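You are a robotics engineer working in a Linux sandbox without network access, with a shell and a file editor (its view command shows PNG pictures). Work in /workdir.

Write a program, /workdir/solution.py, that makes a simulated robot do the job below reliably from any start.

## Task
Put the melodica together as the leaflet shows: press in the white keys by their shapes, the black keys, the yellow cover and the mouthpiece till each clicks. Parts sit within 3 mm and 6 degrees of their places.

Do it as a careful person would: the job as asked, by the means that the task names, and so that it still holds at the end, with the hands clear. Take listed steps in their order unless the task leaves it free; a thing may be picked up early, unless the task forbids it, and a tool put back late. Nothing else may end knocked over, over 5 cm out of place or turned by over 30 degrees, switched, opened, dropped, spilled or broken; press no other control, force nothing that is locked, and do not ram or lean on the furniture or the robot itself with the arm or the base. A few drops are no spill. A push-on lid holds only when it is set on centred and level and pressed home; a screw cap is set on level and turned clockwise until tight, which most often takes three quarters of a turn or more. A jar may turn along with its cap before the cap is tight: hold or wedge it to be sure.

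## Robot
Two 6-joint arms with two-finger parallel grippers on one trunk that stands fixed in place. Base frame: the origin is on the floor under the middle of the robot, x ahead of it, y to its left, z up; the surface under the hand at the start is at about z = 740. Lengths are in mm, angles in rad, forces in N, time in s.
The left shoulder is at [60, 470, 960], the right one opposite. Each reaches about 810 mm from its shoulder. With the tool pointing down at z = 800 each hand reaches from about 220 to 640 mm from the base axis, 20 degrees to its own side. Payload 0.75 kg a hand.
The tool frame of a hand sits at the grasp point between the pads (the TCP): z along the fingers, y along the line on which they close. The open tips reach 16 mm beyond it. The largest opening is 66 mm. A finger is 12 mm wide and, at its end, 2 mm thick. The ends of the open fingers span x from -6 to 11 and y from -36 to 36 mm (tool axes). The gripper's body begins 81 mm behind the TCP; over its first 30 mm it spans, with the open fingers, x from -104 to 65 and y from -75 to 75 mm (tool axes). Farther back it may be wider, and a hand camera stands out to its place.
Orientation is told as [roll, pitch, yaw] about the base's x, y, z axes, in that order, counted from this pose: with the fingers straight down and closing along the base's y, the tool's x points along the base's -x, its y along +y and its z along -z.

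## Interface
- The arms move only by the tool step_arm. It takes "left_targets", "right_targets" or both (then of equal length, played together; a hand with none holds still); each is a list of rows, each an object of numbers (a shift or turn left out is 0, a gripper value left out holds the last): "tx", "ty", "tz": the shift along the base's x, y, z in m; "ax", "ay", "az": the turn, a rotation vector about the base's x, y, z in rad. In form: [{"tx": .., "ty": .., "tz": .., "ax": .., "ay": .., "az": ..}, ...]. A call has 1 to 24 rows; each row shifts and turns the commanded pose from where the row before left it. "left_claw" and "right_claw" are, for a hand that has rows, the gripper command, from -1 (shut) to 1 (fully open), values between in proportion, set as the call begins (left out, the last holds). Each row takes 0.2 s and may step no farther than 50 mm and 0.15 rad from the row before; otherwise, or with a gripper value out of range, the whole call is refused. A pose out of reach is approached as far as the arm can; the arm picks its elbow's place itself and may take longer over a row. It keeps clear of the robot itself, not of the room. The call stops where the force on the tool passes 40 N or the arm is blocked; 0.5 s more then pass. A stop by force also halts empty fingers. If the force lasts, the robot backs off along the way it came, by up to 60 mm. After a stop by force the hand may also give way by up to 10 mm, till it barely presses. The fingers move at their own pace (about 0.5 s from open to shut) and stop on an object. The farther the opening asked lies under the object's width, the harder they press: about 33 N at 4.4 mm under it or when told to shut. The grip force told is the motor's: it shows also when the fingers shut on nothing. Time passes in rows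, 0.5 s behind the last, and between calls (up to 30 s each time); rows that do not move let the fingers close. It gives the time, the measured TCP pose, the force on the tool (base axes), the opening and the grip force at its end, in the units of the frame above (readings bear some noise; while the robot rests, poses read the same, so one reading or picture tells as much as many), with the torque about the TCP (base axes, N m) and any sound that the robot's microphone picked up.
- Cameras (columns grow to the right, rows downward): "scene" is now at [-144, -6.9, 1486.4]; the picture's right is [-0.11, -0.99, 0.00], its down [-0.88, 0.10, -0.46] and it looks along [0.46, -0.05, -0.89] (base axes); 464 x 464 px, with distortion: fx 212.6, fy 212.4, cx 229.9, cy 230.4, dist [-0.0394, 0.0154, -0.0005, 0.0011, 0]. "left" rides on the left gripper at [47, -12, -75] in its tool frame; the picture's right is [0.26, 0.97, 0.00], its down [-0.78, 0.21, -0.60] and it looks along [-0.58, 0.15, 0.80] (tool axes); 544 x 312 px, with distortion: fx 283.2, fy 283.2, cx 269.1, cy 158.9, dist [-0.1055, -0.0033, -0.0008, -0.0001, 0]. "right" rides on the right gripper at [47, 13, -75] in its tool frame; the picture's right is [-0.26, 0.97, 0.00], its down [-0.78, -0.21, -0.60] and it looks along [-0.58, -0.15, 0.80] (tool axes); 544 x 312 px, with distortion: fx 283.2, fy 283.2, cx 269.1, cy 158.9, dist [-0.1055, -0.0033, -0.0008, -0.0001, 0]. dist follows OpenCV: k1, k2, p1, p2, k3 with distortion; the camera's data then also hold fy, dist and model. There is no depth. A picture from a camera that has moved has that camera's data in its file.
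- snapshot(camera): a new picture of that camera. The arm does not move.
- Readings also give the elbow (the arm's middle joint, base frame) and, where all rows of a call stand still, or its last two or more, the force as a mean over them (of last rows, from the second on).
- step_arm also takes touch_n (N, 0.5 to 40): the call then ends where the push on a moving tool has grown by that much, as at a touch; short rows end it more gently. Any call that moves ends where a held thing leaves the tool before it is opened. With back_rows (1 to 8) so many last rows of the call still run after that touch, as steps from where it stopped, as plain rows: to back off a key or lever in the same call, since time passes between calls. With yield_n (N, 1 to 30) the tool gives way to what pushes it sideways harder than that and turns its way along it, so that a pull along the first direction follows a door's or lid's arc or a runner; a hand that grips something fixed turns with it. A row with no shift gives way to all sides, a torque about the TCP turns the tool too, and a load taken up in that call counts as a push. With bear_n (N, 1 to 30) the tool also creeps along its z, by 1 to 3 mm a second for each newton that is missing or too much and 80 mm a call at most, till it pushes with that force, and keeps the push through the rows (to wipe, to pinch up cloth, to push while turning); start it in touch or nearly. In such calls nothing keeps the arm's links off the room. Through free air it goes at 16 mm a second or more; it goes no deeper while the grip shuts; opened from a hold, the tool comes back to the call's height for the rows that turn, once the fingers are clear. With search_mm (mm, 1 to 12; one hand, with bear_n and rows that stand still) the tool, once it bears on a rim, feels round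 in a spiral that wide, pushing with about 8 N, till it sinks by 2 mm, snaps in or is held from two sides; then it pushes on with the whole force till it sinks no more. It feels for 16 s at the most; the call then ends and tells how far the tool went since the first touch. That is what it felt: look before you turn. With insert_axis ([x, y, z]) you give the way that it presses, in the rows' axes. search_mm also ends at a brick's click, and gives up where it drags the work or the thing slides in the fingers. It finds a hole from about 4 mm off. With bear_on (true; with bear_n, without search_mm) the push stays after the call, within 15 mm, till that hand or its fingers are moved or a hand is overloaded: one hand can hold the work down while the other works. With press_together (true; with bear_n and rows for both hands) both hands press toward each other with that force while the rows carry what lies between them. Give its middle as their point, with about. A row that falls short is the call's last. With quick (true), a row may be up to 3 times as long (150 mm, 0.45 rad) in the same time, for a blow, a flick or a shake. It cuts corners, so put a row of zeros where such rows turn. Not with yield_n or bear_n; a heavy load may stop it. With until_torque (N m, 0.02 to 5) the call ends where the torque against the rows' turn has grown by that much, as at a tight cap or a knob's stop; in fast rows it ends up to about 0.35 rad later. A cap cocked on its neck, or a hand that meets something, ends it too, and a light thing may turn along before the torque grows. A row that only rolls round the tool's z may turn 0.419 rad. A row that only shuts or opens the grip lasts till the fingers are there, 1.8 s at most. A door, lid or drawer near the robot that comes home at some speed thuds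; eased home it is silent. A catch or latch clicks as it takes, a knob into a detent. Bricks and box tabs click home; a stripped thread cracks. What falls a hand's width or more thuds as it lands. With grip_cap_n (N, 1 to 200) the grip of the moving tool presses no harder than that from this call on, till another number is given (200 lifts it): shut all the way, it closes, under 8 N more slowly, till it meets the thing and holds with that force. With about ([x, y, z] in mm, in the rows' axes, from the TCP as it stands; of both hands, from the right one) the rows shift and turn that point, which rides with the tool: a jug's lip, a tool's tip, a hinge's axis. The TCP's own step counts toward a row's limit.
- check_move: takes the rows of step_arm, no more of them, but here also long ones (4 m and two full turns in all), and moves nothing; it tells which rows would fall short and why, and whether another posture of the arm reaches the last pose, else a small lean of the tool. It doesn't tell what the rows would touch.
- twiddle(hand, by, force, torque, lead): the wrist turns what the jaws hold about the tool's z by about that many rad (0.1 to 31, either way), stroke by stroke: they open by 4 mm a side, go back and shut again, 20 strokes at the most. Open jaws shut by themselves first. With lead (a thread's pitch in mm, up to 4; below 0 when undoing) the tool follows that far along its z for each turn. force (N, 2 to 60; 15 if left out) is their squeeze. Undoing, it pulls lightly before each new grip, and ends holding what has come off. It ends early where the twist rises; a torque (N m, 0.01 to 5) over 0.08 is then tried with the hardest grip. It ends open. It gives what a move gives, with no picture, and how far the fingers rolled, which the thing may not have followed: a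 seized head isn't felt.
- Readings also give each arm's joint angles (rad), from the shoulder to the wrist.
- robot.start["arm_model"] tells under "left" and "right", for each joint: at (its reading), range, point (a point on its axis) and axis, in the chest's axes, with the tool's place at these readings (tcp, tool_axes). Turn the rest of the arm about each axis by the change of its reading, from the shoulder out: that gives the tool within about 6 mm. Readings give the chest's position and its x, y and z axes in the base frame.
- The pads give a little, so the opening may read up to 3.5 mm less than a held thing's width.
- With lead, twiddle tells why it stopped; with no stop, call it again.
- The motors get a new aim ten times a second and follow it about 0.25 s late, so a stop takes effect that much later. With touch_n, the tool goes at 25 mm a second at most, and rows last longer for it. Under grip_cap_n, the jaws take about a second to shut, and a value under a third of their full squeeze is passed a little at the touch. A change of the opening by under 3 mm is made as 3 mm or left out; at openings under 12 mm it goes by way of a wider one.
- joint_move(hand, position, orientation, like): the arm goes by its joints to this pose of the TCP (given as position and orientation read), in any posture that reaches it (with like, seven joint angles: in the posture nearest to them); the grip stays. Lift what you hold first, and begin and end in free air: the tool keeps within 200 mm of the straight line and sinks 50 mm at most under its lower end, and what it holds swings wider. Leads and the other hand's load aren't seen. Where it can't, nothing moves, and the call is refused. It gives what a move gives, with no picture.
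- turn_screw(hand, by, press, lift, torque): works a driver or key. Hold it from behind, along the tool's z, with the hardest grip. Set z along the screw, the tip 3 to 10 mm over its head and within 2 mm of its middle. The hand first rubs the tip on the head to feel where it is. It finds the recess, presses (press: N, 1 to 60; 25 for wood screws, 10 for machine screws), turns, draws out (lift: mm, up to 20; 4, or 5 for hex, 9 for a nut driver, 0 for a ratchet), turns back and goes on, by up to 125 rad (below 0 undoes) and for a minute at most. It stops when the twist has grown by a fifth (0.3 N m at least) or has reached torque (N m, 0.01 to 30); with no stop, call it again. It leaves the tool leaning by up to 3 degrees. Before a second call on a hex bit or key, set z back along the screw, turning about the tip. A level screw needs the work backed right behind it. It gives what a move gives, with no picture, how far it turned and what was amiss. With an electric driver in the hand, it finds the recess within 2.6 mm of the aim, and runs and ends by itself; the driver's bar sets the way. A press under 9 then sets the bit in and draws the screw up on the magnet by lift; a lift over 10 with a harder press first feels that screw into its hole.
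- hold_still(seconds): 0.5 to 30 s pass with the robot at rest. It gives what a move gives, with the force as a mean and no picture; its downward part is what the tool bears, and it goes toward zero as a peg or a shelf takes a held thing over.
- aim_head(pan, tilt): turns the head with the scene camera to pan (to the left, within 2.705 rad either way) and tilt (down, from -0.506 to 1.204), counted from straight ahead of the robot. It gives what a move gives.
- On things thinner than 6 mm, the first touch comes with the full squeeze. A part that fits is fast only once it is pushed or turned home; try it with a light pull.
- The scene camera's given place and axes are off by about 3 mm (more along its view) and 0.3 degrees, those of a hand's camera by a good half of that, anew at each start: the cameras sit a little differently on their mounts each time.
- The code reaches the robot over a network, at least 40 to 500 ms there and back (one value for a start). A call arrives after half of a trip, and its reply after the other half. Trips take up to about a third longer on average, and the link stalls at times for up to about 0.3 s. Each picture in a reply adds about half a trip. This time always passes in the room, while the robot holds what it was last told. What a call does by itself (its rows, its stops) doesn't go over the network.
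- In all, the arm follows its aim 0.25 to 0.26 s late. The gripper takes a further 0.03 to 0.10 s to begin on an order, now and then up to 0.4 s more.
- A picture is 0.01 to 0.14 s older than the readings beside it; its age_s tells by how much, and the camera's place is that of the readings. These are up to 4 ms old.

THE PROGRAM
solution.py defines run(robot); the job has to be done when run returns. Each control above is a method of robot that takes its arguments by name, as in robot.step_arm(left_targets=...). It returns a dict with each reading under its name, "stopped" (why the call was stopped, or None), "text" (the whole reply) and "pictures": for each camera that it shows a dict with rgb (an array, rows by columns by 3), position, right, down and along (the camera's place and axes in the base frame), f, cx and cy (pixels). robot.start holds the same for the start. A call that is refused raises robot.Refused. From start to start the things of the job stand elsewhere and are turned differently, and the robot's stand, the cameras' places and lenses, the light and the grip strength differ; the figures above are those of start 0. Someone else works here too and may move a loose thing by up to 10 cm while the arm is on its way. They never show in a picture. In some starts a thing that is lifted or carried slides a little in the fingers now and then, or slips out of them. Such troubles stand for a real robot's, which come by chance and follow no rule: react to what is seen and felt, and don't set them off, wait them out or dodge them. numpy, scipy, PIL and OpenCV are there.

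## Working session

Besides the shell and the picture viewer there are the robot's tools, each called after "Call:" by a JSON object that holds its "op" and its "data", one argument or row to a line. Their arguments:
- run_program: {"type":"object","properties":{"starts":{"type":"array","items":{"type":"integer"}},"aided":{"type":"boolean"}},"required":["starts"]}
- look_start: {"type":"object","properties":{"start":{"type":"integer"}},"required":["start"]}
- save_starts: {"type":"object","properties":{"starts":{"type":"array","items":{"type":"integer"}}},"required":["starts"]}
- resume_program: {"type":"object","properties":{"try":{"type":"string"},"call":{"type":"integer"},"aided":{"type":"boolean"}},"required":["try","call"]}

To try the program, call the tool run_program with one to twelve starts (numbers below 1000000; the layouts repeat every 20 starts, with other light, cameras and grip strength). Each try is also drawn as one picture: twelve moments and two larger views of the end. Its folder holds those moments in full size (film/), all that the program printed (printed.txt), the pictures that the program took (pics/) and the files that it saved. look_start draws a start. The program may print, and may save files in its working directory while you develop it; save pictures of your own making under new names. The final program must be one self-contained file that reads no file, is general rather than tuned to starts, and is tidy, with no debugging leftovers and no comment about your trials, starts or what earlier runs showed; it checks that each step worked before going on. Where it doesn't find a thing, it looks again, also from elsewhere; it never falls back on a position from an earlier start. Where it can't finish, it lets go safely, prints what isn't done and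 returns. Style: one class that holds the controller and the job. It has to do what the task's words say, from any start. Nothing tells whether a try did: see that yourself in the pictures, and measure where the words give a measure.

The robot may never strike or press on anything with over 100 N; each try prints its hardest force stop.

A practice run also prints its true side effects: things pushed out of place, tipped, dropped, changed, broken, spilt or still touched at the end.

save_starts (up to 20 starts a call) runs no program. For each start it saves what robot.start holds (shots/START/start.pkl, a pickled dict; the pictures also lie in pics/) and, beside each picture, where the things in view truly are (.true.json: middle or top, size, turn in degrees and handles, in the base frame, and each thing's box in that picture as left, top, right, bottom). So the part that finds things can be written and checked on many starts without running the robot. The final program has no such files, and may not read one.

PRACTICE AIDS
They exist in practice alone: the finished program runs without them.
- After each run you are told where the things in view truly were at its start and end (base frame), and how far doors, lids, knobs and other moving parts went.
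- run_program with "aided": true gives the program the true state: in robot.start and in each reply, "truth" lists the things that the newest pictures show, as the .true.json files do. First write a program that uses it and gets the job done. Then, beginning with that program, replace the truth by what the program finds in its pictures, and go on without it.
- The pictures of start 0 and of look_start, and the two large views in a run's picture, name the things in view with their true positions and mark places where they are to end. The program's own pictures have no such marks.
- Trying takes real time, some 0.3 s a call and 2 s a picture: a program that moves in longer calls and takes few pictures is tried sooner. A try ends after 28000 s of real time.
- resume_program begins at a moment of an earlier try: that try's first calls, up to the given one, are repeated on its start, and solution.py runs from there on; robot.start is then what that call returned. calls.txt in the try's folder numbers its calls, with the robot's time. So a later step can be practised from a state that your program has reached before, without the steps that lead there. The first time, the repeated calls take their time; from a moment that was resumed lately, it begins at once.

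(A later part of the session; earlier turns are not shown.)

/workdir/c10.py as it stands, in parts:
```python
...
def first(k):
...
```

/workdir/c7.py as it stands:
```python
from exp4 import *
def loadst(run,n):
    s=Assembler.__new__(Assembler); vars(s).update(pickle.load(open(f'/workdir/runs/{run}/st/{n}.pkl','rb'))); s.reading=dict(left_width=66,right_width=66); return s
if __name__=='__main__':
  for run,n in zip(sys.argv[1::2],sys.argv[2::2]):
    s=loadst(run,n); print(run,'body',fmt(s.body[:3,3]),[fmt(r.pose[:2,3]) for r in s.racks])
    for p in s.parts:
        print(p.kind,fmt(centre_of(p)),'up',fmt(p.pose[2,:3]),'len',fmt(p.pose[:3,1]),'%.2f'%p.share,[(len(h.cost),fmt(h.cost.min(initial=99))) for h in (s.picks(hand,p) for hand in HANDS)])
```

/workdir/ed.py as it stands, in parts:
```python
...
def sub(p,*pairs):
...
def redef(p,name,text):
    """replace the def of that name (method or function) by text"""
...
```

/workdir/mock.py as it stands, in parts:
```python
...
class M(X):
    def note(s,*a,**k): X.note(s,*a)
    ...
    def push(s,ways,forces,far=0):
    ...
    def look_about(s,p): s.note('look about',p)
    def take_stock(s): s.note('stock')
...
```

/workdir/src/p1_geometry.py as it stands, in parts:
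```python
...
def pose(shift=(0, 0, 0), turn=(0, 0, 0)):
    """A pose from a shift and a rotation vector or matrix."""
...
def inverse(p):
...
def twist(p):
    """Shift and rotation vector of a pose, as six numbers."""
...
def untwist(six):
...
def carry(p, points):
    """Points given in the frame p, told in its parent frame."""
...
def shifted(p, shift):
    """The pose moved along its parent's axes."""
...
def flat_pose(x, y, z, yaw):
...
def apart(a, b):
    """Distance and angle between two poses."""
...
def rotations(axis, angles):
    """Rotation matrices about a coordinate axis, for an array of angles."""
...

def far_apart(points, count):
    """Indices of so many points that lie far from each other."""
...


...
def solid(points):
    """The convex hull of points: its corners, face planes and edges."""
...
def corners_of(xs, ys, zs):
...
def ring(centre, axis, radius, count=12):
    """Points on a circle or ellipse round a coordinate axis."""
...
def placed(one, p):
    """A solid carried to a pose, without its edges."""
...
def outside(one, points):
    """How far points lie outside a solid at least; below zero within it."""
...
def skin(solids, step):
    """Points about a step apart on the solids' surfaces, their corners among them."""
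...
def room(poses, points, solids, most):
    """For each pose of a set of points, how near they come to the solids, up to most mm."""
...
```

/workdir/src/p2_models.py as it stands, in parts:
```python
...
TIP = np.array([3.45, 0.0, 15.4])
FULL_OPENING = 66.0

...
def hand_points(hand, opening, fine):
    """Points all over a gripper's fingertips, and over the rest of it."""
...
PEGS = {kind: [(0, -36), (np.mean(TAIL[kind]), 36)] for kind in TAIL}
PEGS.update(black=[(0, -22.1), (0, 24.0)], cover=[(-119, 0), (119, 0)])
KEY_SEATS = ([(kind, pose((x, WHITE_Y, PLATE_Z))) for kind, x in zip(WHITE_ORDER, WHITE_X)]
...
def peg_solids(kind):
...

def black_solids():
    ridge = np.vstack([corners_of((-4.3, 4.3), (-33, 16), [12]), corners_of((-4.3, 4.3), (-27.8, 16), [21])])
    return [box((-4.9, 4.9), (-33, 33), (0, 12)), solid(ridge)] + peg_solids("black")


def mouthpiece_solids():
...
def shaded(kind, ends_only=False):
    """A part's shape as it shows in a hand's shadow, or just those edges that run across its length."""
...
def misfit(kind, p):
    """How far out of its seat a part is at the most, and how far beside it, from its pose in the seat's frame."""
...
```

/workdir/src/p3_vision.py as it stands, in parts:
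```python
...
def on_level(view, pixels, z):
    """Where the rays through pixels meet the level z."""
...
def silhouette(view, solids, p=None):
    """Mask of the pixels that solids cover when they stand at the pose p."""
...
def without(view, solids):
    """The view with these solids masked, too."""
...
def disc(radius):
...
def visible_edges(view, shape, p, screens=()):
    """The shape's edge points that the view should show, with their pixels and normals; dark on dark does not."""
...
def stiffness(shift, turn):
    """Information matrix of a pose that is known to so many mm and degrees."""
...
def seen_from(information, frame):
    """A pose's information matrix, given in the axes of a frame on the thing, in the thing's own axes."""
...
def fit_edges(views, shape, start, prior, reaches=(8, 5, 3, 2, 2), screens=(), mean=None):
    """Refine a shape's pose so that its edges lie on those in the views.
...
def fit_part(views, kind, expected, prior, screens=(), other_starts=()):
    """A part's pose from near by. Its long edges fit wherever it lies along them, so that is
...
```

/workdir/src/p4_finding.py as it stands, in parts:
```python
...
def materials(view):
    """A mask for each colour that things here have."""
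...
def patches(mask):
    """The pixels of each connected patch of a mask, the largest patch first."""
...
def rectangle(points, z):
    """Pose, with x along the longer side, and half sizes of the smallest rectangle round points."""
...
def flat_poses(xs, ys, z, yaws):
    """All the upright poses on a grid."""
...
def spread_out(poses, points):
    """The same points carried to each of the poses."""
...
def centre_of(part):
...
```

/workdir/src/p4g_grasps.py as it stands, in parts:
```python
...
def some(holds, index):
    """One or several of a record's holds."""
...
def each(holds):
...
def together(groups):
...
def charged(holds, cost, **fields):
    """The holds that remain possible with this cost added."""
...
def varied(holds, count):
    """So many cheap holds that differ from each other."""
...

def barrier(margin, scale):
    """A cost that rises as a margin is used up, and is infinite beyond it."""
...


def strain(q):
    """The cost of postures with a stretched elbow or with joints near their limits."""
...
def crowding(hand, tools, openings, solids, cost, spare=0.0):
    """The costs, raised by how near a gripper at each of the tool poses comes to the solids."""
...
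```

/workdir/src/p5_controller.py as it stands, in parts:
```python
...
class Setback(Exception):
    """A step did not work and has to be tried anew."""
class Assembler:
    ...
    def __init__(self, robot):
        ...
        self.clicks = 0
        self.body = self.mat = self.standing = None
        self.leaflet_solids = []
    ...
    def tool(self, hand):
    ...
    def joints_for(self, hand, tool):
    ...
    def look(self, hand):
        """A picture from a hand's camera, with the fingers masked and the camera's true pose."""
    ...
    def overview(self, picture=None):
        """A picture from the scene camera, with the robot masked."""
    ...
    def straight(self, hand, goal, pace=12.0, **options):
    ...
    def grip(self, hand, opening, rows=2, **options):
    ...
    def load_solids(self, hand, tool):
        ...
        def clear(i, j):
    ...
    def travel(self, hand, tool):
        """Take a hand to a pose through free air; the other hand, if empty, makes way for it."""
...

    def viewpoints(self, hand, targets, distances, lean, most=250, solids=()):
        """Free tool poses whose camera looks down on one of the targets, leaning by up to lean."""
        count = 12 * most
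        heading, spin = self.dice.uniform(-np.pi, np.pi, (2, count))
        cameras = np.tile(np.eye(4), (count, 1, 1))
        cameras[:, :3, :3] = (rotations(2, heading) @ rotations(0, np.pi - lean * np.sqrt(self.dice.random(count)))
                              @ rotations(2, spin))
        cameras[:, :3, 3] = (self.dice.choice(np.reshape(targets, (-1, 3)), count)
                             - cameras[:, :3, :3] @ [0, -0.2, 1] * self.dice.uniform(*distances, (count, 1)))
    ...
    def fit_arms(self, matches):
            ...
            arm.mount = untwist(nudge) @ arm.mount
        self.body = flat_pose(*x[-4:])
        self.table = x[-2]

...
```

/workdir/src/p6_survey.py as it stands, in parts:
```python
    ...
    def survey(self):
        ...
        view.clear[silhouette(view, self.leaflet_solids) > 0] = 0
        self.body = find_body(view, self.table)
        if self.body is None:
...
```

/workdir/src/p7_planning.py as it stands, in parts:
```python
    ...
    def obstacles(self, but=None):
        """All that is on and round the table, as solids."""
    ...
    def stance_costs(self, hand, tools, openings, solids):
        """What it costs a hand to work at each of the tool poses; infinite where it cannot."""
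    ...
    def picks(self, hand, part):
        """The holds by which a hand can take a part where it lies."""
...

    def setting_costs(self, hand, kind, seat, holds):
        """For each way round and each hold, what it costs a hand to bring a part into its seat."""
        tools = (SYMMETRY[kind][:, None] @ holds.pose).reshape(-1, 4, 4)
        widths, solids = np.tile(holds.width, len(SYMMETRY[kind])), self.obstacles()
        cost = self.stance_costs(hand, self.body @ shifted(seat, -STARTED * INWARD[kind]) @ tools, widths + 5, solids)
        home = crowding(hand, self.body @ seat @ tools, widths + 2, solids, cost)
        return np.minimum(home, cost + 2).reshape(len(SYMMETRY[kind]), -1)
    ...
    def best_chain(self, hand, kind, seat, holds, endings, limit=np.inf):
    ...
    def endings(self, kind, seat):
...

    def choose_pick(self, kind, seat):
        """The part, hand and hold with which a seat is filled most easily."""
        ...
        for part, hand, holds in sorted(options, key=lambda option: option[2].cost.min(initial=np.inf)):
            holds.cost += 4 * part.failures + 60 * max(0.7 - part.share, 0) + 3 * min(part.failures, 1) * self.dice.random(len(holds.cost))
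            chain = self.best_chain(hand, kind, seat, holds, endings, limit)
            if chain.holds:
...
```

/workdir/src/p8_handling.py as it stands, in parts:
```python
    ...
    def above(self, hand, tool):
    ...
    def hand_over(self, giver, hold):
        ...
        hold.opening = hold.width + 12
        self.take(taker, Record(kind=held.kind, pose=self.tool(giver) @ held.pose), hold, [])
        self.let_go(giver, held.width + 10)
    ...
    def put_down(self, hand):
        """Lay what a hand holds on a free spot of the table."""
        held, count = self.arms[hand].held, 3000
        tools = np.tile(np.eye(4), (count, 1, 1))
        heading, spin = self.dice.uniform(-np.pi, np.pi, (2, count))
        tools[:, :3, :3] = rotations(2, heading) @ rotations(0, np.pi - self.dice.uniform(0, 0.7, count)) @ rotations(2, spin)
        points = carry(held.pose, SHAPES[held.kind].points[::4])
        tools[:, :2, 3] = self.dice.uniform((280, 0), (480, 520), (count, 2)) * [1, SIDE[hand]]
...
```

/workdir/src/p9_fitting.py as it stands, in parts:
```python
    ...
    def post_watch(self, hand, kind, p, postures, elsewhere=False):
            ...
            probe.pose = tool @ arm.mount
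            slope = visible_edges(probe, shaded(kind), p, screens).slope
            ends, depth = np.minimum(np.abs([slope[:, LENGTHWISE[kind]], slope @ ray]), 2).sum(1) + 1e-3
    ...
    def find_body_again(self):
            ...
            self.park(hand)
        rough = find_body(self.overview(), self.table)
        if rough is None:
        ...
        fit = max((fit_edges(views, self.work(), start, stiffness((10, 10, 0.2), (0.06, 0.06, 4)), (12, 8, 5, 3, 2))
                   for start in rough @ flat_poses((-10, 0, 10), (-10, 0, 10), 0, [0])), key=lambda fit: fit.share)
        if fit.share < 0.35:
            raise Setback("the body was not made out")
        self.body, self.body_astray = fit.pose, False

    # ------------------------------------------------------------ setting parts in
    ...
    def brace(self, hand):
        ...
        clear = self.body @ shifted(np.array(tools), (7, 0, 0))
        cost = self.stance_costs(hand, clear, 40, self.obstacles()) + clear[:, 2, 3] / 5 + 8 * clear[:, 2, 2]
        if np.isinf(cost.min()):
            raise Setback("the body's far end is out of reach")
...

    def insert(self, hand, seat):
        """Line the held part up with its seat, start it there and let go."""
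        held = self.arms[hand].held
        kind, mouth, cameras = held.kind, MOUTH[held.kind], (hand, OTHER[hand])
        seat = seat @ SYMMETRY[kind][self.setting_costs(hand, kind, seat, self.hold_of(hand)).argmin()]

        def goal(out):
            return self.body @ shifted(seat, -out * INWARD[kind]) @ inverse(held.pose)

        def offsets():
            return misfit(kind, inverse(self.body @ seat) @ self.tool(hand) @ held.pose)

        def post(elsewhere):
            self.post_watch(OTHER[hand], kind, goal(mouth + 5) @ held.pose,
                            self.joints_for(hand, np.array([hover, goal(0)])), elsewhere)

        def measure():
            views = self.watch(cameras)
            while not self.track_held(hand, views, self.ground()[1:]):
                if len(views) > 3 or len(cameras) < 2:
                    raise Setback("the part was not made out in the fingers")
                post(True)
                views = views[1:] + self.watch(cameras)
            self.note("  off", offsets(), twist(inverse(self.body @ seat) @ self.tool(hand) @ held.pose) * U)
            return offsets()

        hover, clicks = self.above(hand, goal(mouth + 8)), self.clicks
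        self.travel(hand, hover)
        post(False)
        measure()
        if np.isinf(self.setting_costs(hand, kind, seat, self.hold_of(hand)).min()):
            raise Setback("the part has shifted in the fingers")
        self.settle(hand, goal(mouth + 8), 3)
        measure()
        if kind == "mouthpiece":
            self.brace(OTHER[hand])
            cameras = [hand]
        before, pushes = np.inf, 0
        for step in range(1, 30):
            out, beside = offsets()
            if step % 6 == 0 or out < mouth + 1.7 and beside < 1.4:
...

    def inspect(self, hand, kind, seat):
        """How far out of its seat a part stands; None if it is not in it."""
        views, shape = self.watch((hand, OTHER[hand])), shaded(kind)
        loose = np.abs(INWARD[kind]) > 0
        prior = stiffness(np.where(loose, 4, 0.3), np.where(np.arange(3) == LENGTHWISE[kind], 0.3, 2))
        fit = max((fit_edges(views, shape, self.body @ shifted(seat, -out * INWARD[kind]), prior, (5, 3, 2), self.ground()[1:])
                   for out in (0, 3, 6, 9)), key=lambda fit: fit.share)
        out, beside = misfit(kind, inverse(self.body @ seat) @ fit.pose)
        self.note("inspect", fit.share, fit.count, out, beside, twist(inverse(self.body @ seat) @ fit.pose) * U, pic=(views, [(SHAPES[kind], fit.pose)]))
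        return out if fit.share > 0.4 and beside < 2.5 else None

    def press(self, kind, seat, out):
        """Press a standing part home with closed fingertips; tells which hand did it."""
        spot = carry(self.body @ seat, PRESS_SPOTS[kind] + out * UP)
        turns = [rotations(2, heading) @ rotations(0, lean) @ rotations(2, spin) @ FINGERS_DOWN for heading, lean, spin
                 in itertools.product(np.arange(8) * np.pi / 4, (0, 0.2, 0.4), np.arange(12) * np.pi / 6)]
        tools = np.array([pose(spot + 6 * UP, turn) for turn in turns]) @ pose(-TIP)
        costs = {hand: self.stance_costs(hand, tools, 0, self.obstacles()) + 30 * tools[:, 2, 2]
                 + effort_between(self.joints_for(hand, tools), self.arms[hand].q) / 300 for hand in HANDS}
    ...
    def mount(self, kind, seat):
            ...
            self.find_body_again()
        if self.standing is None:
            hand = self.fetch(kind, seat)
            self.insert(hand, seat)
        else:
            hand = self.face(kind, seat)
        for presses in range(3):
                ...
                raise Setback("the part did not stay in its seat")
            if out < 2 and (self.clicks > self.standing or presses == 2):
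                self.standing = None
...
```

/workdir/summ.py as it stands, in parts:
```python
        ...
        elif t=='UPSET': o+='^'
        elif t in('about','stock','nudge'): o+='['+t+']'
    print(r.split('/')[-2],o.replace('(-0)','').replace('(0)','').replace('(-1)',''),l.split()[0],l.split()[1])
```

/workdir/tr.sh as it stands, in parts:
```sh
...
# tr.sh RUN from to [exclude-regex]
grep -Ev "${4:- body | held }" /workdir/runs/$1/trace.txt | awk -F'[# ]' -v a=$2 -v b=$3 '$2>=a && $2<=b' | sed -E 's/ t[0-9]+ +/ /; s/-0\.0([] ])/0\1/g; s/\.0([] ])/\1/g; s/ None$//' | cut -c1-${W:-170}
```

```bash
cd /workdir && cat > /tmp/e.py <<'E'
from ed import *
redef('p2','black_solids','''
def black_solids():
    ridge = np.vstack([corners_of((-4.5, 4.5), (-32.8, 15.4), [11.8]), corners_of((-4.3, 4.3), (-27.7, 15.4), [20.6])])
    return [box((-4.5, 4.5), (-32.8, 32.7), (0, 11.8)), solid(ridge)] + peg_solids("black")
''')
sub('p2','(0, -22.1), (0, 24.0)','(0, -22.0), (0, 24.0)')
E
PYTHONPATH=. python /tmp/e.py; python c12.py 027;  python c11.py 027 | grep black
```

```text
027_start0 563 0.80 73 5.4 [0.2 -1.3 5.3 -2.2 -0.0 -0.4]
027_start1 662 0.83 68 17.9 [-2.2 0.6 7.7 5.1 0.5 0.3]
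027_start1 674 0.88 72 12.4 [-0.9 0.4 2.4 2.3 0.7 -0.0]
027_start1 738 0.96 73 7.9 [-0.4 -0.9 4.8 -0.2 -0.2 -0.1]
027_start1 812 0.83 77 7.8 [-0.7 -0.6 3.5 1.6 0.1 -0.2]
027_start3 765 0.98 72 6.6 [-0.7 0.9 4.6 0.1 -0.4 -0.2]
027_start7 601 0.79 59 8.0 [-0.5 -1.1 2.0 0.3 0.1 0.4]
027_start7 827 0.92 57 10.7 [-0.2 -1.1 6.3 0.2 -0.1 -0.1]
[-0.25 -0.14  4.71  0.57  0.12 -0.16] [0.49 0.57 1.26 1.35 0.38 0.25]
027_start0 570 black -1.2:0.64/96 5.5:0.71/129 5.5:0.71/129 5.5:0.70/129
027_start0 704 black 0.9:0.82/101 1.0:0.82/101 7.4:0.71/107 7.4:0.71/107
027_start1 545 black -0.0:0.75/97 0.1:0.74/96 2.4:0.54/113 2.6:0.57/109
027_start1 608 black -0.1:0.64/72 1.7:0.66/77 2.2:0.70/77 7.1:0.65/90
027_start1 621 black 1.2:0.66/81 1.2:0.71/95 6.2:0.63/103 6.4:0.64/102
027_start1 634 black 1.9:0.75/99 1.3:0.68/99 5.4:0.62/101 5.9:0.62/102
027_start1 690 black -0.7:0.59/99 1.5:0.66/116 1.8:0.59/132 4.3:0.48/131
027_start1 897 black 0.9:0.82/106 1.0:0.81/107 5.6:0.72/113 5.6:0.72/113
027_start3 641 black 0.1:0.74/102 0.1:0.74/102 3.4:0.58/143 7.4:0.35/151
027_start3 715 black 0.8:0.72/101 1.0:0.73/100 5.5:0.59/111 5.6:0.58/110
027_start3 769 black -2.3:0.70/73 4.5:0.84/119 4.6:0.84/119 9.7:0.53/122
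027_start3 975 black 0.3:0.76/93 4.6:0.78/117 4.6:0.78/117 4.7:0.86/104
027_start7 745 black -0.1:0.79/96 1.4:0.68/103 2.2:0.62/100 6.4:0.43/102
027_start7 841 black 1.1:0.67/119 1.2:0.66/125 4.2:0.52/141 13.1:0.55/187
027_start7 885 black -1.5:0.57/85 5.2:0.75/120 5.2:0.75/120 5.2:0.75/120
027_start7 941 black 4.8:0.72/124 4.8:0.74/124 4.8:0.74/124 7.8:0.59/120
```

```bash
cd /workdir && cat > /tmp/e.py <<'E'
from ed import *
sub('p4g','''def barrier(margin, scale):''','''def pinches(kind, tips):
    """Holds of any skew, from poses of the fingertips in a part's frame: each is centred on what lies between them."""
    points = skin(SHAPES[kind].solids, 1.7)
    x, y, depth = np.moveaxis(spread_out(inverse(tips), points).astype(np.float32), -1, 0)
    depth = -depth
    extents, contacts = np.zeros((3, 2, len(tips))), np.zeros((3, 2, 2, len(tips)))
    for (i, spare), (j, side) in itertools.product(enumerate((-2, 0, 2.5)), enumerate((1, -1))):
        height = np.where((depth > -spare) & (np.abs(x) < 4.7 + 0.25 * depth + spare), side * y - 0.1 * depth, -99)
        extents[i, j] = height.max(1)
        touching = height > extents[i, j, :, None] - 0.5
        contacts[i, j] = [(touching * along).sum(1) / touching.sum(1) for along in (x, depth)]
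    width, wedge = extents[1].sum(0), (extents[1] - extents[0]).max(0)
    skew = norm(contacts[1, 0] - contacts[1, 1], axis=0) / np.maximum(width, 1)
    tools = shifted(tips, tips[:, :3, 1] * (extents[2, 0] - extents[2, 1])[:, None] / 2) @ pose(-TIP)
    opening = 3 * np.round(extents[2].sum(0) / 3) + 9
    lever = norm(tips[:, :3, 3] - CENTRES[kind], axis=1)
    holds = Record(pose=tools, width=width, opening=opening, cost=3 * wedge ** 2 + 15 * skew ** 2 + (lever / 40) ** 2)
    return some(holds, (width > 8) & (opening <= FULL_OPENING) & (wedge < 2.2) & (skew < 0.75))


def barrier(margin, scale):''')
sub('p1','''def far_apart(''','''def leaning(heading, lean, spin):
    """Poses whose z points down but for a lean toward some heading, for arrays of these angles."""
    result = np.tile(np.eye(4), (len(heading), 1, 1))
    result[:, :3, :3] = rotations(2, heading) @ rotations(0, np.pi - lean) @ rotations(2, spin)
    return result


def far_apart(''')
sub('p5','''        heading, spin = self.dice.uniform(-np.pi, np.pi, (2, count))
        cameras = np.tile(np.eye(4), (count, 1, 1))
        cameras[:, :3, :3] = (rotations(2, heading) @ rotations(0, np.pi - lean * np.sqrt(self.dice.random(count)))
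                              @ rotations(2, spin))
''','''        cameras = self.downward(count, lean)
''','''    def viewpoints(''','''    def downward(self, count, lean):
        """So many random poses whose z points down, leaning by up to lean."""
        heading, spin = self.dice.uniform(-np.pi, np.pi, (2, count))
        return leaning(heading, lean * np.sqrt(self.dice.random(count)), spin)

    def viewpoints(''','self.body = self.mat = self.standing = None','self.body = self.home = self.mat = self.standing = None',
'''        self.body = flat_pose(*x[-4:])
''','''        self.body = self.home = flat_pose(*x[-4:])
''')
sub('p7','''    def setting_costs(''','''    def awkward_picks(self, hand, part):
        """Skewed holds by which a hand can at least lift a part where it lies."""
        tips = self.downward(40000, 1.3)
        tips[:, :3, 3] = carry(part.pose, self.dice.choice(skin(SHAPES[part.kind].solids, 1.7), len(tips)))
        tips = tips[strain(self.joints_for(hand, tips @ pose(-TIP))) < 7][:8000]
        holds = together([pinches(part.kind, inverse(part.pose) @ chunk) for chunk in np.array_split(tips, 30)])
        return charged(holds, self.stance_costs(hand, part.pose @ holds.pose, holds.opening, self.obstacles(part)))

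    def setting_costs(''','shifted(seat, -STARTED * INWARD[kind]) @ tools, widths + 5','shifted(seat, -STARTED * INWARD[kind]) @ tools, widths + 5')
redef('p8','take','''
    def take(self, hand, part, hold, solids, prior=None, slack=3.5):
        """Close a hand on a part, steering by its own camera. Without a prior, the part is known to lie still."""
        views, expected = [], part.pose
        if prior is None:
            prior = seen_from(stiffness((2, 2, 0.3), (1, 1, 4)), inverse(expected) @ pose(centre_of(part)))
        screens = [one for one in solids if outside(one, carry(expected, SHAPES[part.kind].corners)).min() < 25]
        self.grip(hand, hold.opening + 14, 1)
        self.travel(hand, self.above(hand, expected @ hold.pose @ STAND_OFF))
        try:
            for back, within in ((24, 3), (0, 1.2)):
                views.append(self.look(hand))
                fit = fit_part(views, part.kind, part.pose, prior, screens,
                               [shifted(expected, shift) for shift in ring((0, 0, 0), 2, 5, 6)])
                self.note("take", hand, fit.share, fit.count, fit.lead, twist(inverse(expected @ hold.pose) @ fit.pose @ hold.pose) * U, pic=(views[-1:], [(SHAPES[part.kind], fit.pose)]))
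                if fit.share < 0.48:
                    raise Setback("the part is not where it was")
                part.pose = fit.pose
                self.grip(hand, hold.opening, 1)
                self.settle(hand, part.pose @ hold.pose @ pose(-back * UP), within)
            slip = twist(inverse(part.pose @ hold.pose @ pose(TIP)) @ self.tool(hand) @ pose(TIP))
            self.grip(hand, 0, 4)
            width = self.opening(hand) + PAD_GIVE
            self.note("grip", slip * U, width, hold.width)
            if abs(width - hold.width) > slack or width < 6:
                raise Setback("the fingers missed the part")
        except Setback:
            self.let_go(hand, hold.opening)
            raise
        self.arms[hand].held = Record(kind=part.kind, width=width, pose=inverse(
            hold.pose @ pose(TIP) @ untwist(slip * [1, 0, 1, 0, 1, 0]) @ pose(-TIP)))
''')
sub('p1','FULL_OPENING = 66.0','FULL_OPENING, PAD_GIVE = 66.0, 1.0')
redef('p8','pick_up','''
    def pick_up(self, hand, part, hold, slack=3.5):
        """Take a part from where it lies and lift it clear."""
        try:
            self.take(hand, part, hold, self.obstacles(part)[1:], slack=slack)
        except Setback:
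            part.failures += 1
            self.doubts.append(centre_of(part))
            raise
        self.parts = [other for other in self.parts if other is not part]
        self.rise(hand)

    def bring_out(self, kind):
        """Lay a part that cannot be held properly where it lies, or else its neighbour, on a free spot."""
        wanted, options = [part for part in self.parts if part.kind == kind], []
        for part, hand in itertools.product(self.parts, HANDS):
            if any(norm(centre_of(part) - centre_of(other)) < 70 for other in wanted):
                holds = self.awkward_picks(hand, part)
                holds.cost += 25 * (part.kind != kind) + self.doubt_costs(part, holds)
                options += [(part, hand, hold) for hold in each(varied(holds, 1))]
        if not options:
            self.parts = [part for part in self.parts if part.kind != kind]
            raise Setback("no %s is within reach" % NAMES[kind])
        part, hand, hold = min(options, key=lambda option: option[2].cost)
        self.note("nudge", part.kind, hand, centre_of(part), hold.cost, carry(hold.pose, TIP), hold.pose[:3, 1], hold.pose[:3, 2], hold.width)
        self.pick_up(hand, part, hold, np.inf)
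        self.put_down(hand)
''')
sub('p8','''        self.take(taker, Record(kind=held.kind, pose=self.tool(giver) @ held.pose), hold, [])''',
'''        self.take(taker, Record(kind=held.kind, pose=self.tool(giver) @ held.pose), hold, [],
                  seen_from(stiffness((2, 1, 1.5), (0.7, 3, 0.7)), inverse(held.pose) @ pose(TIP)))''',
'''        tools = np.tile(np.eye(4), (count, 1, 1))
        heading, spin = self.dice.uniform(-np.pi, np.pi, (2, count))
        tools[:, :3, :3] = rotations(2, heading) @ rotations(0, np.pi - self.dice.uniform(0, 0.7, count)) @ rotations(2, spin)
''','''        tools = self.downward(count, 1.1)
''','self.arms[hand].held, 3000','self.arms[hand].held, 6000')
redef('p8','fetch','''
    def next_pick(self, kind, seat):
        """Clear up all doubts about where the parts lie, and choose one; None if none can be taken as it lies."""
        while self.doubts:
            self.look_about(self.doubts.pop())
        if not any(part.kind == kind for part in self.parts):
            self.take_stock()
        return self.choose_pick(kind, seat)

    def fetch(self, kind, seat):
        """Get a part into a hand that can set it into the seat."""
        if not self.holder():
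            choice = self.next_pick(kind, seat)
            if not choice:
                self.bring_out(kind)
                choice = self.next_pick(kind, seat)
            if not choice:
                raise Setback("no %s can be held properly" % NAMES[kind])
            part, hand, chain = choice
            self.note("PICK", kind, hand, centre_of(part), part.pose[2, :3], chain.cost, *[(carry(h.pose, TIP), h.pose[:3, 2]) for h in chain.holds])
            self.pick_up(hand, part, chain.holds[0])
            self.track_held(hand, [self.look(hand)])
        for _ in range(4):
            hand = self.holder()
            chain = self.best_chain(hand, kind, seat, self.hold_of(hand), self.endings(kind, seat))
            self.note("CHAIN", hand, chain.cost, *[(carry(h.pose, TIP), h.pose[:3, 2]) for h in chain.holds])
            if len(chain.holds) == 1:
                return hand
            if not chain.holds:
                break
            self.hand_over(hand, chain.holds[1])
        self.put_down(self.holder())
        raise Setback("the part could not be set from that hold")
''')
sub('p7','''            holds.cost += 4 * part.failures + 60 * max(0.7 - part.share, 0) + 3 * min(part.failures, 1) * self.dice.random(len(holds.cost))
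''','''            holds.cost += self.doubt_costs(part, holds)
''','''    def choose_pick(''','''    def doubt_costs(self, part, holds):
        """A part that was poorly seen or has been missed costs more, and is tried in other ways."""
        return 60 * max(0.7 - part.share, 0) + 4 * part.failures + 3 * min(part.failures, 1) * self.dice.random(len(holds.cost))

    def choose_pick(''','''        home = crowding(''','''        cost += 10 * (tools[:, :3, 0] @ INWARD[kind] > 0) * (kind == "mouthpiece")
        home = crowding(''','''what it costs a hand to bring a part into its seat."""''','''what it costs a hand to bring a part into its seat with that in view."""''')
redef('p4','find_body','''
def find_body(view, mat):
    """Where the body stands, but for which way round."""
    teal = materials(view)["teal"] * silhouette(view, [box(*np.outer(mat.half, (-1, 1)), (0, BODY_Z))], mat.pose)
    pieces = patches(cv2.morphologyEx(teal, cv2.MORPH_CLOSE, disc(1)))
    for count in range(len(pieces)):
        p, half = rectangle(on_level(view, np.vstack(pieces[:count + 1]), mat.pose[2, 3] + BODY_Z / 2), mat.pose[2, 3])
        if 120 < half[0] < 170 and 45 < half[1] < 110:
            return p
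    return None
''')
sub('p6','find_body(view, self.table)','find_body(view, self.mat)')
redef('p9','watch','''
    def lookalikes(self):
        """The solids against which the next part does not show: the black keys that are in, if it is one."""
        return [placed(SHAPES["black"].solids[1], self.body @ part.pose) for part in self.seated
                if part.kind == "black" and len(self.seated) < len(KEY_SEATS)]

    def watch(self, hands):
        """Pictures from the hands. The first that shows the body tells where it is; the others are set right by it."""
        views, holder = [self.look(hand) for hand in hands], self.holder()
        screens = self.load_solids(holder, self.tool(holder)) if holder else []
        fit = max((fit_edges(views, self.work(), self.body, reaches=reaches, screens=screens, **self.body_prior(4, 2))
                   for reaches in ((14, 9, 5, 3), (4, 3))), key=lambda fit: fit.share)
        self.note("body", fit.share, twist(inverse(self.body) @ fit.pose) * U)
        self.body = fit.pose
        fits = [(view, fit_edges([view], self.work(), self.body, reaches=(4, 3, 2), screens=screens,
                                 **self.body_prior(0.4, 0.1))) for view in views]
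        self.note("bodies", [(f.share, f.count) for _, f in fits], twist(inverse(fits[0][1].pose) @ fits[-1][1].pose) * U)
        fits = [(view, fit) for view, fit in fits if fit.share > 0.4 and fit.count > 30]
        if not fits:
            self.body_astray = True
            raise Setback("the body is not where it was")
        self.body = fits[0][1].pose
        for view, fit in fits:
            view.pose = self.body @ inverse(fit.pose) @ view.pose
        return [without(view, self.lookalikes()) for view in views]
''')
sub('p9','visible_edges(probe, shaded(kind), p, screens)','visible_edges(without(probe, self.lookalikes()), shaded(kind), p, screens)',
'find_body(self.overview(), self.table)','find_body(self.overview(), self.mat)',
'''flat_poses((-10, 0, 10), (-10, 0, 10), 0, [0])''','''flat_poses((-10, 0, 10), (-12, 0, 12, 24), self.table - rough[2, 3], [0])''',
'''        self.body, self.body_astray = fit.pose, False
''','''        if apart(fit.pose, self.body)[0] > 25:
            self.home = fit.pose @ inverse(self.body) @ self.home
        self.body, self.body_astray = fit.pose, False

    def best_place(self, kind):
        """Where the body should stand for the next part: near its own place, and with room for the mouthpiece."""
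        steps = np.arange(-30, 31, 6)
        places = np.concatenate([[self.body], self.home @ flat_poses(steps, steps, 0, [0])])
        off = norm(places[:, :2, 3] - self.home[:2, 3], axis=1)
        solids = self.obstacles()[1 + len(self.work_solids()):]
        cost = (off / 12) ** 2 + 20 * (off > 33) - room(places, BODY.points, solids, 14) / 2
        cost[0] += (apart(self.body, self.home)[1] / (6 * DEG)) ** 2 - 5
        if kind == "mouthpiece":
            way = np.vstack([ring(carry(SOCKET, (-out, 0, 0)), 0, 10) for out in range(0, 73, 4)])
            cost += np.minimum(barrier(room(places, way, solids, 15) - 1.5, 5), 8) * 3
        return places[cost.argmin()]

    def slide_body(self, place):
        """Slide the body to a place by a part that is in it near its middle, if one can be held."""
        options = []
        for seated, hand in itertools.product(self.seated[::-1], HANDS):
            if abs(seated.pose[0, 3]) < 35:
                holds = self.picks(hand, Record(kind=seated.kind, pose=self.body @ seated.pose))
                holds.pose = seated.pose @ holds.pose
                holds = charged(holds, strain(self.joints_for(hand, place @ holds.pose))
                                + norm(spread_out(holds.pose, [TIP])[:, 0, :2], axis=1) / 30 - holds.width / 10)
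                options += [(hand, hold) for hold in each(varied(holds, 1))]
        if options:
            hand, hold = min(options, key=lambda option: option[1].cost)
            self.grip(hand, hold.opening, 1)
            self.travel(hand, self.above(hand, self.body @ hold.pose @ pose(-25 * UP)))
            self.settle(hand, self.body @ hold.pose @ pose(-15 * UP))
            self.settle(hand, self.body @ hold.pose, 2)
            self.grip(hand, 0, 4)
            grasp = inverse(self.body) @ self.tool(hand)
            for _ in range(2):
                self.straight(hand, place @ grasp, 4, free=False)
            self.note("slide", hand, twist(inverse(self.body) @ place) * U, twist(inverse(self.body) @ self.tool(hand) @ inverse(grasp)) * U, self.opening(hand), hold.width)
            self.let_go(hand, hold.opening)
            self.grip(hand, FULL_OPENING, 1)
            self.body = place
            self.find_body_again()
''',
'''        cost = self.stance_costs(hand, clear, 40, self.obstacles()) + clear[:, 2, 3] / 5 + 8 * clear[:, 2, 2]
''','''        cost = (self.stance_costs(hand, clear, 40, self.obstacles()) + clear[:, 2, 3] / 5 + 8 * clear[:, 2, 2]
                - 2 * clear[:, :3, 0] @ self.body[:3, 0])
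''')
redef('p6','ground','''
    def work_solids(self):
        return ([placed(one, self.body) for one in BODY.solids]
                + [placed(one, self.body @ part.pose) for part in self.seated for one in SHAPES[part.kind].solids[:2]])

    def ground(self):
        """The table and what stands on it, but for the loose parts."""
        return ([box((0, 1200), (-1000, 1000), (600, self.table - 1))] + self.work_solids()
                + [placed(one, rack.pose) for rack in self.racks for one in rack.shape.solids])
''')
redef('p9','insert','''
    def insert(self, hand, seat):
        """Line the held part up with its seat, start it there and let go."""
        held, other = self.arms[hand].held, OTHER[hand]
        kind, mouth = held.kind, MOUTH[held.kind]
        seat = seat @ SYMMETRY[kind][self.setting_costs(hand, kind, seat, self.hold_of(hand)).argmin()]

        def goal(out):
            return self.body @ shifted(seat, -out * INWARD[kind]) @ inverse(held.pose)

        def offsets():
            return misfit(kind, inverse(self.body @ seat) @ self.tool(hand) @ held.pose)

        def post(elsewhere):
            self.post_watch(other, kind, goal(mouth + 5) @ held.pose,
                            self.joints_for(hand, np.array([hover, goal(0)])), elsewhere)

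        def measure(moves):
            views = self.watch((hand, other))
            while not self.track_held(hand, views, self.ground()[1:]) and moves:
                if len(views) > 1 + moves:
                    raise Setback("the part was not made out in the fingers")
                post(True)
                views = [view for view in views if view.hand == other] + self.watch((hand, other))
            self.note("  off", offsets(), twist(inverse(self.body @ seat) @ self.tool(hand) @ held.pose) * U)
            return offsets()

        def started(out, beside):
            landed = room(self.tool(hand), hand_points(hand, round(held.width), True)[0], self.work_solids(), 2)[0] < 1
            return (self.clicks > clicks or out < STARTED + 0.3 and beside < 2
                    or landed and out < mouth + 0.2 and beside < 1)

        hover, clicks = self.above(hand, goal(mouth + 8)), self.clicks
        self.travel(hand, hover)
        post(False)
        measure(2)
        if np.isinf(self.setting_costs(hand, kind, seat, self.hold_of(hand)).min()):
            raise Setback("the part has shifted in the fingers")
        self.settle(hand, goal(mouth + 8), 3)
        measure(2)
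        if kind == "mouthpiece":
            self.brace(other)
        before, aim, pushes = np.inf, np.inf, 0
        for _ in range(30):
            out, beside = measure(0) if aim < mouth + 2 else offsets()
            if not started(out, beside) and (out < mouth + 1.7 and beside < 1.3 or out < mouth - 0.2 and beside < 2.5):
                pushes += 1
                self.push(self.ways_in(hand, kind), FORCES[:min(1 + pushes, 3)], max(out - 5, 0))
                out, beside = measure(0)
            if started(out, beside) or pushes == 4:
                break
            onward = beside < 1.1 and out < before - 1.5
            aim, before = (max(out - 5.5, mouth - 1.5), out) if onward else (mouth + 5.5, np.inf)
            self.note("  line", out, beside, aim)
            self.straight(hand, goal(aim), 6, free=aim > mouth + 3.5)
        if not started(out, beside):
            self.straight(hand, goal(mouth + 8), 6, free=False)
            raise Setback("the part did not find its seat")
        self.standing = clicks
        if self.clicks == clicks:
            free = np.isfinite(crowding(hand, goal(0)[None], held.width, self.obstacles(), np.zeros(1))[0])
            if free or out > STARTED - 1:
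                self.push(self.ways_in(hand, kind), FORCES if free and kind == "mouthpiece" else FORCES[1:2 + free])
        self.let_go(hand, held.width + 6)
''')
redef('p9','inspect','''
    def inspect(self, hand, kind, seat):
        """How far out of its seat a part stands; None if it is not in it. After a click it is most likely home."""
        views, loose = self.watch((hand, OTHER[hand])), np.abs(INWARD[kind]) > 0
        prior = stiffness(np.where(loose, 4, 0.3), np.where(np.arange(3) == LENGTHWISE[kind], 0.3, 1))
        fits = [fit_edges(views, shaded(kind), self.body @ shifted(seat, -out * INWARD[kind]), prior, reaches, self.ground()[1:])
                for out in (0, 3, 6, 9) for reaches in ((5, 3, 2), (2, 2))]
        for fit in fits:
            fit.out, fit.beside = misfit(kind, inverse(self.body @ seat) @ fit.pose)
        fit = max(fits, key=lambda fit: fit.share + 0.12 * (abs(fit.out) < 1.8 and self.clicks > self.standing))
        self.note("inspect", fit.share, fit.count, fit.out, fit.beside, twist(inverse(self.body @ seat) @ fit.pose) * U, pic=(views, [(SHAPES[kind], fit.pose)]))
        return fit.out if fit.share > 0.45 and fit.beside < 2.5 else None
''')
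sub('p9','''        if self.standing is None:
            hand = self.fetch(kind, seat)''','''        if self.standing is None:
            place = self.best_place(kind)
            if apart(place, self.body)[0] > 0.1 and not self.holder():
                self.slide_body(place)
            hand = self.fetch(kind, seat)''','if out < 2 and (self.clicks > self.standing or presses == 2):','if out < 2.5 and self.clicks > self.standing or out < 1.5 and presses == 2:',
'''        turns = [rotations(2, heading) @ rotations(0, lean) @ rotations(2, spin) @ FINGERS_DOWN for heading, lean, spin
                 in itertools.product(np.arange(8) * np.pi / 4, (0, 0.2, 0.4), np.arange(12) * np.pi / 6)]
        tools = np.array([pose(spot + 6 * UP, turn) for turn in turns]) @ pose(-TIP)
''','''        turns = corners_of(np.arange(8) * np.pi / 4, (0, 0.2, 0.4), np.arange(12) * np.pi / 6)
        tools = shifted(leaning(*turns.T), spot + 6 * UP) @ pose(-TIP)
''')
E
PYTHONPATH=. python /tmp/e.py; sed -i 's/ body | held /body | held | bodies /' tr.sh; sed -i "s/'about','stock','nudge'/'about','stock','nudge','slide'/" summ.py
cat > c15.py <<'E'
from c9 import *
from c10 import first
for k,s,p in cases:
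    t=time.time(); H=s.awkward_picks('left',p); print(k,len(H.cost),'%.1fs'%(time.time()-t))
    for h in each(varied(H,2)): print('   ',fmt((h.cost,carry(h.pose,TIP),h.pose[:3,1],h.pose[:3,2],h.width,h.opening)),'tipz',fmt(carry(p.pose@h.pose,TIP)[2]-740))
for k in range(20):
    s=first(k)
    if s is None: continue
    s.home=s.body; s.parts=[]; pl=s.best_place('mouthpiece')
    if apart(pl,s.body)[0]>.1: print(k,fmt(twist(inverse(s.body)@pl)))
E
python c15.py
```

```text
027_start0 61 5.0s
    (5.10 [-2.2 -24.1 -2.1] [-0.1 -0.9 0.3] [-0.6 0.3 0.7] 14.77 30.00) tipz 9.58
    (5.19 [1.6 30.7 3.2] [0.3 -0.2 0.9] [-0.6 0.8 0.3] 20.30 30.00) tipz 10.05
027_start0 85 3.8s
    (1.92 [-0.1 -9.4 15.2] [-0.1 1.0 0.2] [0.9 0.1 -0.3] 49.58 60.00) tipz 21.14
    (1.98 [6.7 -6.4 21.3] [0.1 -1.0 0.0] [0.9 0.1 -0.4] 43.31 54.00) tipz 21.91
027_start7 20 3.0s
    (8.05 [-0.8 -25.4 4.3] [-0.1 -0.7 0.7] [-0.7 0.6 0.5] 23.09 33.00) tipz 9.62
    (11.61 [2.9 -6.0 13.1] [0.1 0.7 -0.7] [-0.6 0.6 0.5] 35.09 48.00) tipz 9.97
11 62 3.4s
    (2.13 [-2.7 5.2 -4.7] [0.0 1.0 0.2] [-1.0 0.0 -0.1] 57.93 66.00) tipz 7.70
    (2.35 [-0.7 26.7 2.2] [-0.1 -0.5 -0.9] [-1.0 -0.1 0.1] 22.66 33.00) tipz 9.73
15 6 3.5s
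    (12.01 [-1.0 -6.2 6.4] [-0.0 0.9 0.5] [-0.9 0.2 -0.3] 51.51 60.00) tipz 3.59
    (14.04 [3.6 -17.3 9.4] [0.1 -0.4 -0.9] [-0.7 0.6 -0.4] 25.41 39.00) tipz 8.43Traceback (most recent call last):
  File "/tmp/e.py", line 86, in <module>
    sub('p1','FULL_OPENING = 66.0','FULL_OPENING, PAD_GIVE = 66.0, 1.0')
    ~~~^^^^^^^^^^^^^^^^^^^^^^^^^^^^^^^^^^^^^^^^^^^^^^^^^^^^^^^^^^^^^^^^^
  File "/workdir/ed.py", line 5, in sub
    assert s.count(a)==1,(p,a,s.count(a)); s=s.replace(a,b)
           ^^^^^^^^^^^^^
AssertionError: ('/workdir/src/p1_geometry.py', 'FULL_OPENING = 66.0', 0)
Traceback (most recent call last):
  File "/workdir/c15.py", line 9, in <module>
    s.home=s.body; s.parts=[]; pl=s.best_place('mouthpiece')
                                  ^^^^^^^^^^^^
AttributeError: 'Assembler' object has no attribute 'best_place'
```

```bash
cd /workdir; ls; wc -l src/*; sed -n '80,100p' /tmp/e.py; wc -l /tmp/e.py; cat ed.py
```

```text
__pycache__
a1.py
a10.py
a2.py
a3.py
a4.py
a5.py
a6.py
a7.py
a8.py
a9.py
b1.py
b2.py
b3.py
b4.py
b5.py
b6.py
b7.py
b8.py
b9.py
bias.py
c1.py
c10.py
c11.py
c12.py
c13.py
c14.py
c15.py
c2.py
c3.py
c4.py
c5.py
c6.py
c7.py
c8.py
c9.py
cr.py
dev.py
devlib.py
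drift.py
ed.py
exp1.py
exp2.py
exp3.py
exp4.py
full.py
hyst.pkl
mock.py
mock0.py
mont.py
pics
plot.py
runs
sh.py
sheet.py
shots
show.py
solution.py
src
start0
summ.py
tr.sh
util.py
v
   322 src/p1_geometry.py
   173 src/p2_models.py
   316 src/p3_vision.py
   241 src/p4_finding.py
   120 src/p4g_grasps.py
   484 src/p5_controller.py
    96 src/p6_survey.py
   119 src/p7_planning.py
   158 src/p8_handling.py
   292 src/p9_fitting.py
  2321 total
        except Setback:
            self.let_go(hand, hold.opening)
            raise
        self.arms[hand].held = Record(kind=part.kind, width=width, pose=inverse(
            hold.pose @ pose(TIP) @ untwist(slip * [1, 0, 1, 0, 1, 0]) @ pose(-TIP)))
''')
sub('p1','FULL_OPENING = 66.0','FULL_OPENING, PAD_GIVE = 66.0, 1.0')
redef('p8','pick_up','''
    def pick_up(self, hand, part, hold, slack=3.5):
        """Take a part from where it lies and lift it clear."""
        try:
            self.take(hand, part, hold, self.obstacles(part)[1:], slack=slack)
        except Setback:
            part.failures += 1
            self.doubts.append(centre_of(part))
            raise
        self.parts = [other for other in self.parts if other is not part]
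        self.rise(hand)

    def bring_out(self, kind):
        """Lay a part that cannot be held properly where it lies, or else its neighbour, on a free spot."""
353 /tmp/e.py
import glob
def sub(p,*pairs):
    p=glob.glob('/workdir/src/'+p+'_*.py')[0]; s=open(p).read()
    for a,b in zip(pairs[::2],pairs[1::2]):
        assert s.count(a)==1,(p,a,s.count(a)); s=s.replace(a,b)
    open(p,'w').write(s)
def redef(p,name,text):
    """replace the def of that name (method or function) by text"""
    import re
    p=glob.glob('/workdir/src/'+p+'_*.py')[0]; L=open(p).read().split('\n')
    i=[k for k,l in enumerate(L) if re.match(r' {0,4}def %s\('%name,l)]; assert len(i)==1,(name,i); i=i[0]; ind=len(L[i])-len(L[i].lstrip()); j=i+1
    while j<len(L) and (not L[j].strip() or len(L[j])-len(L[j].lstrip())>ind): j+=1
    while not L[j-1].strip(): j-=1
    open(p,'w').write('\n'.join(L[:i]+text.strip('\n').split('\n')+L[j:]))
```

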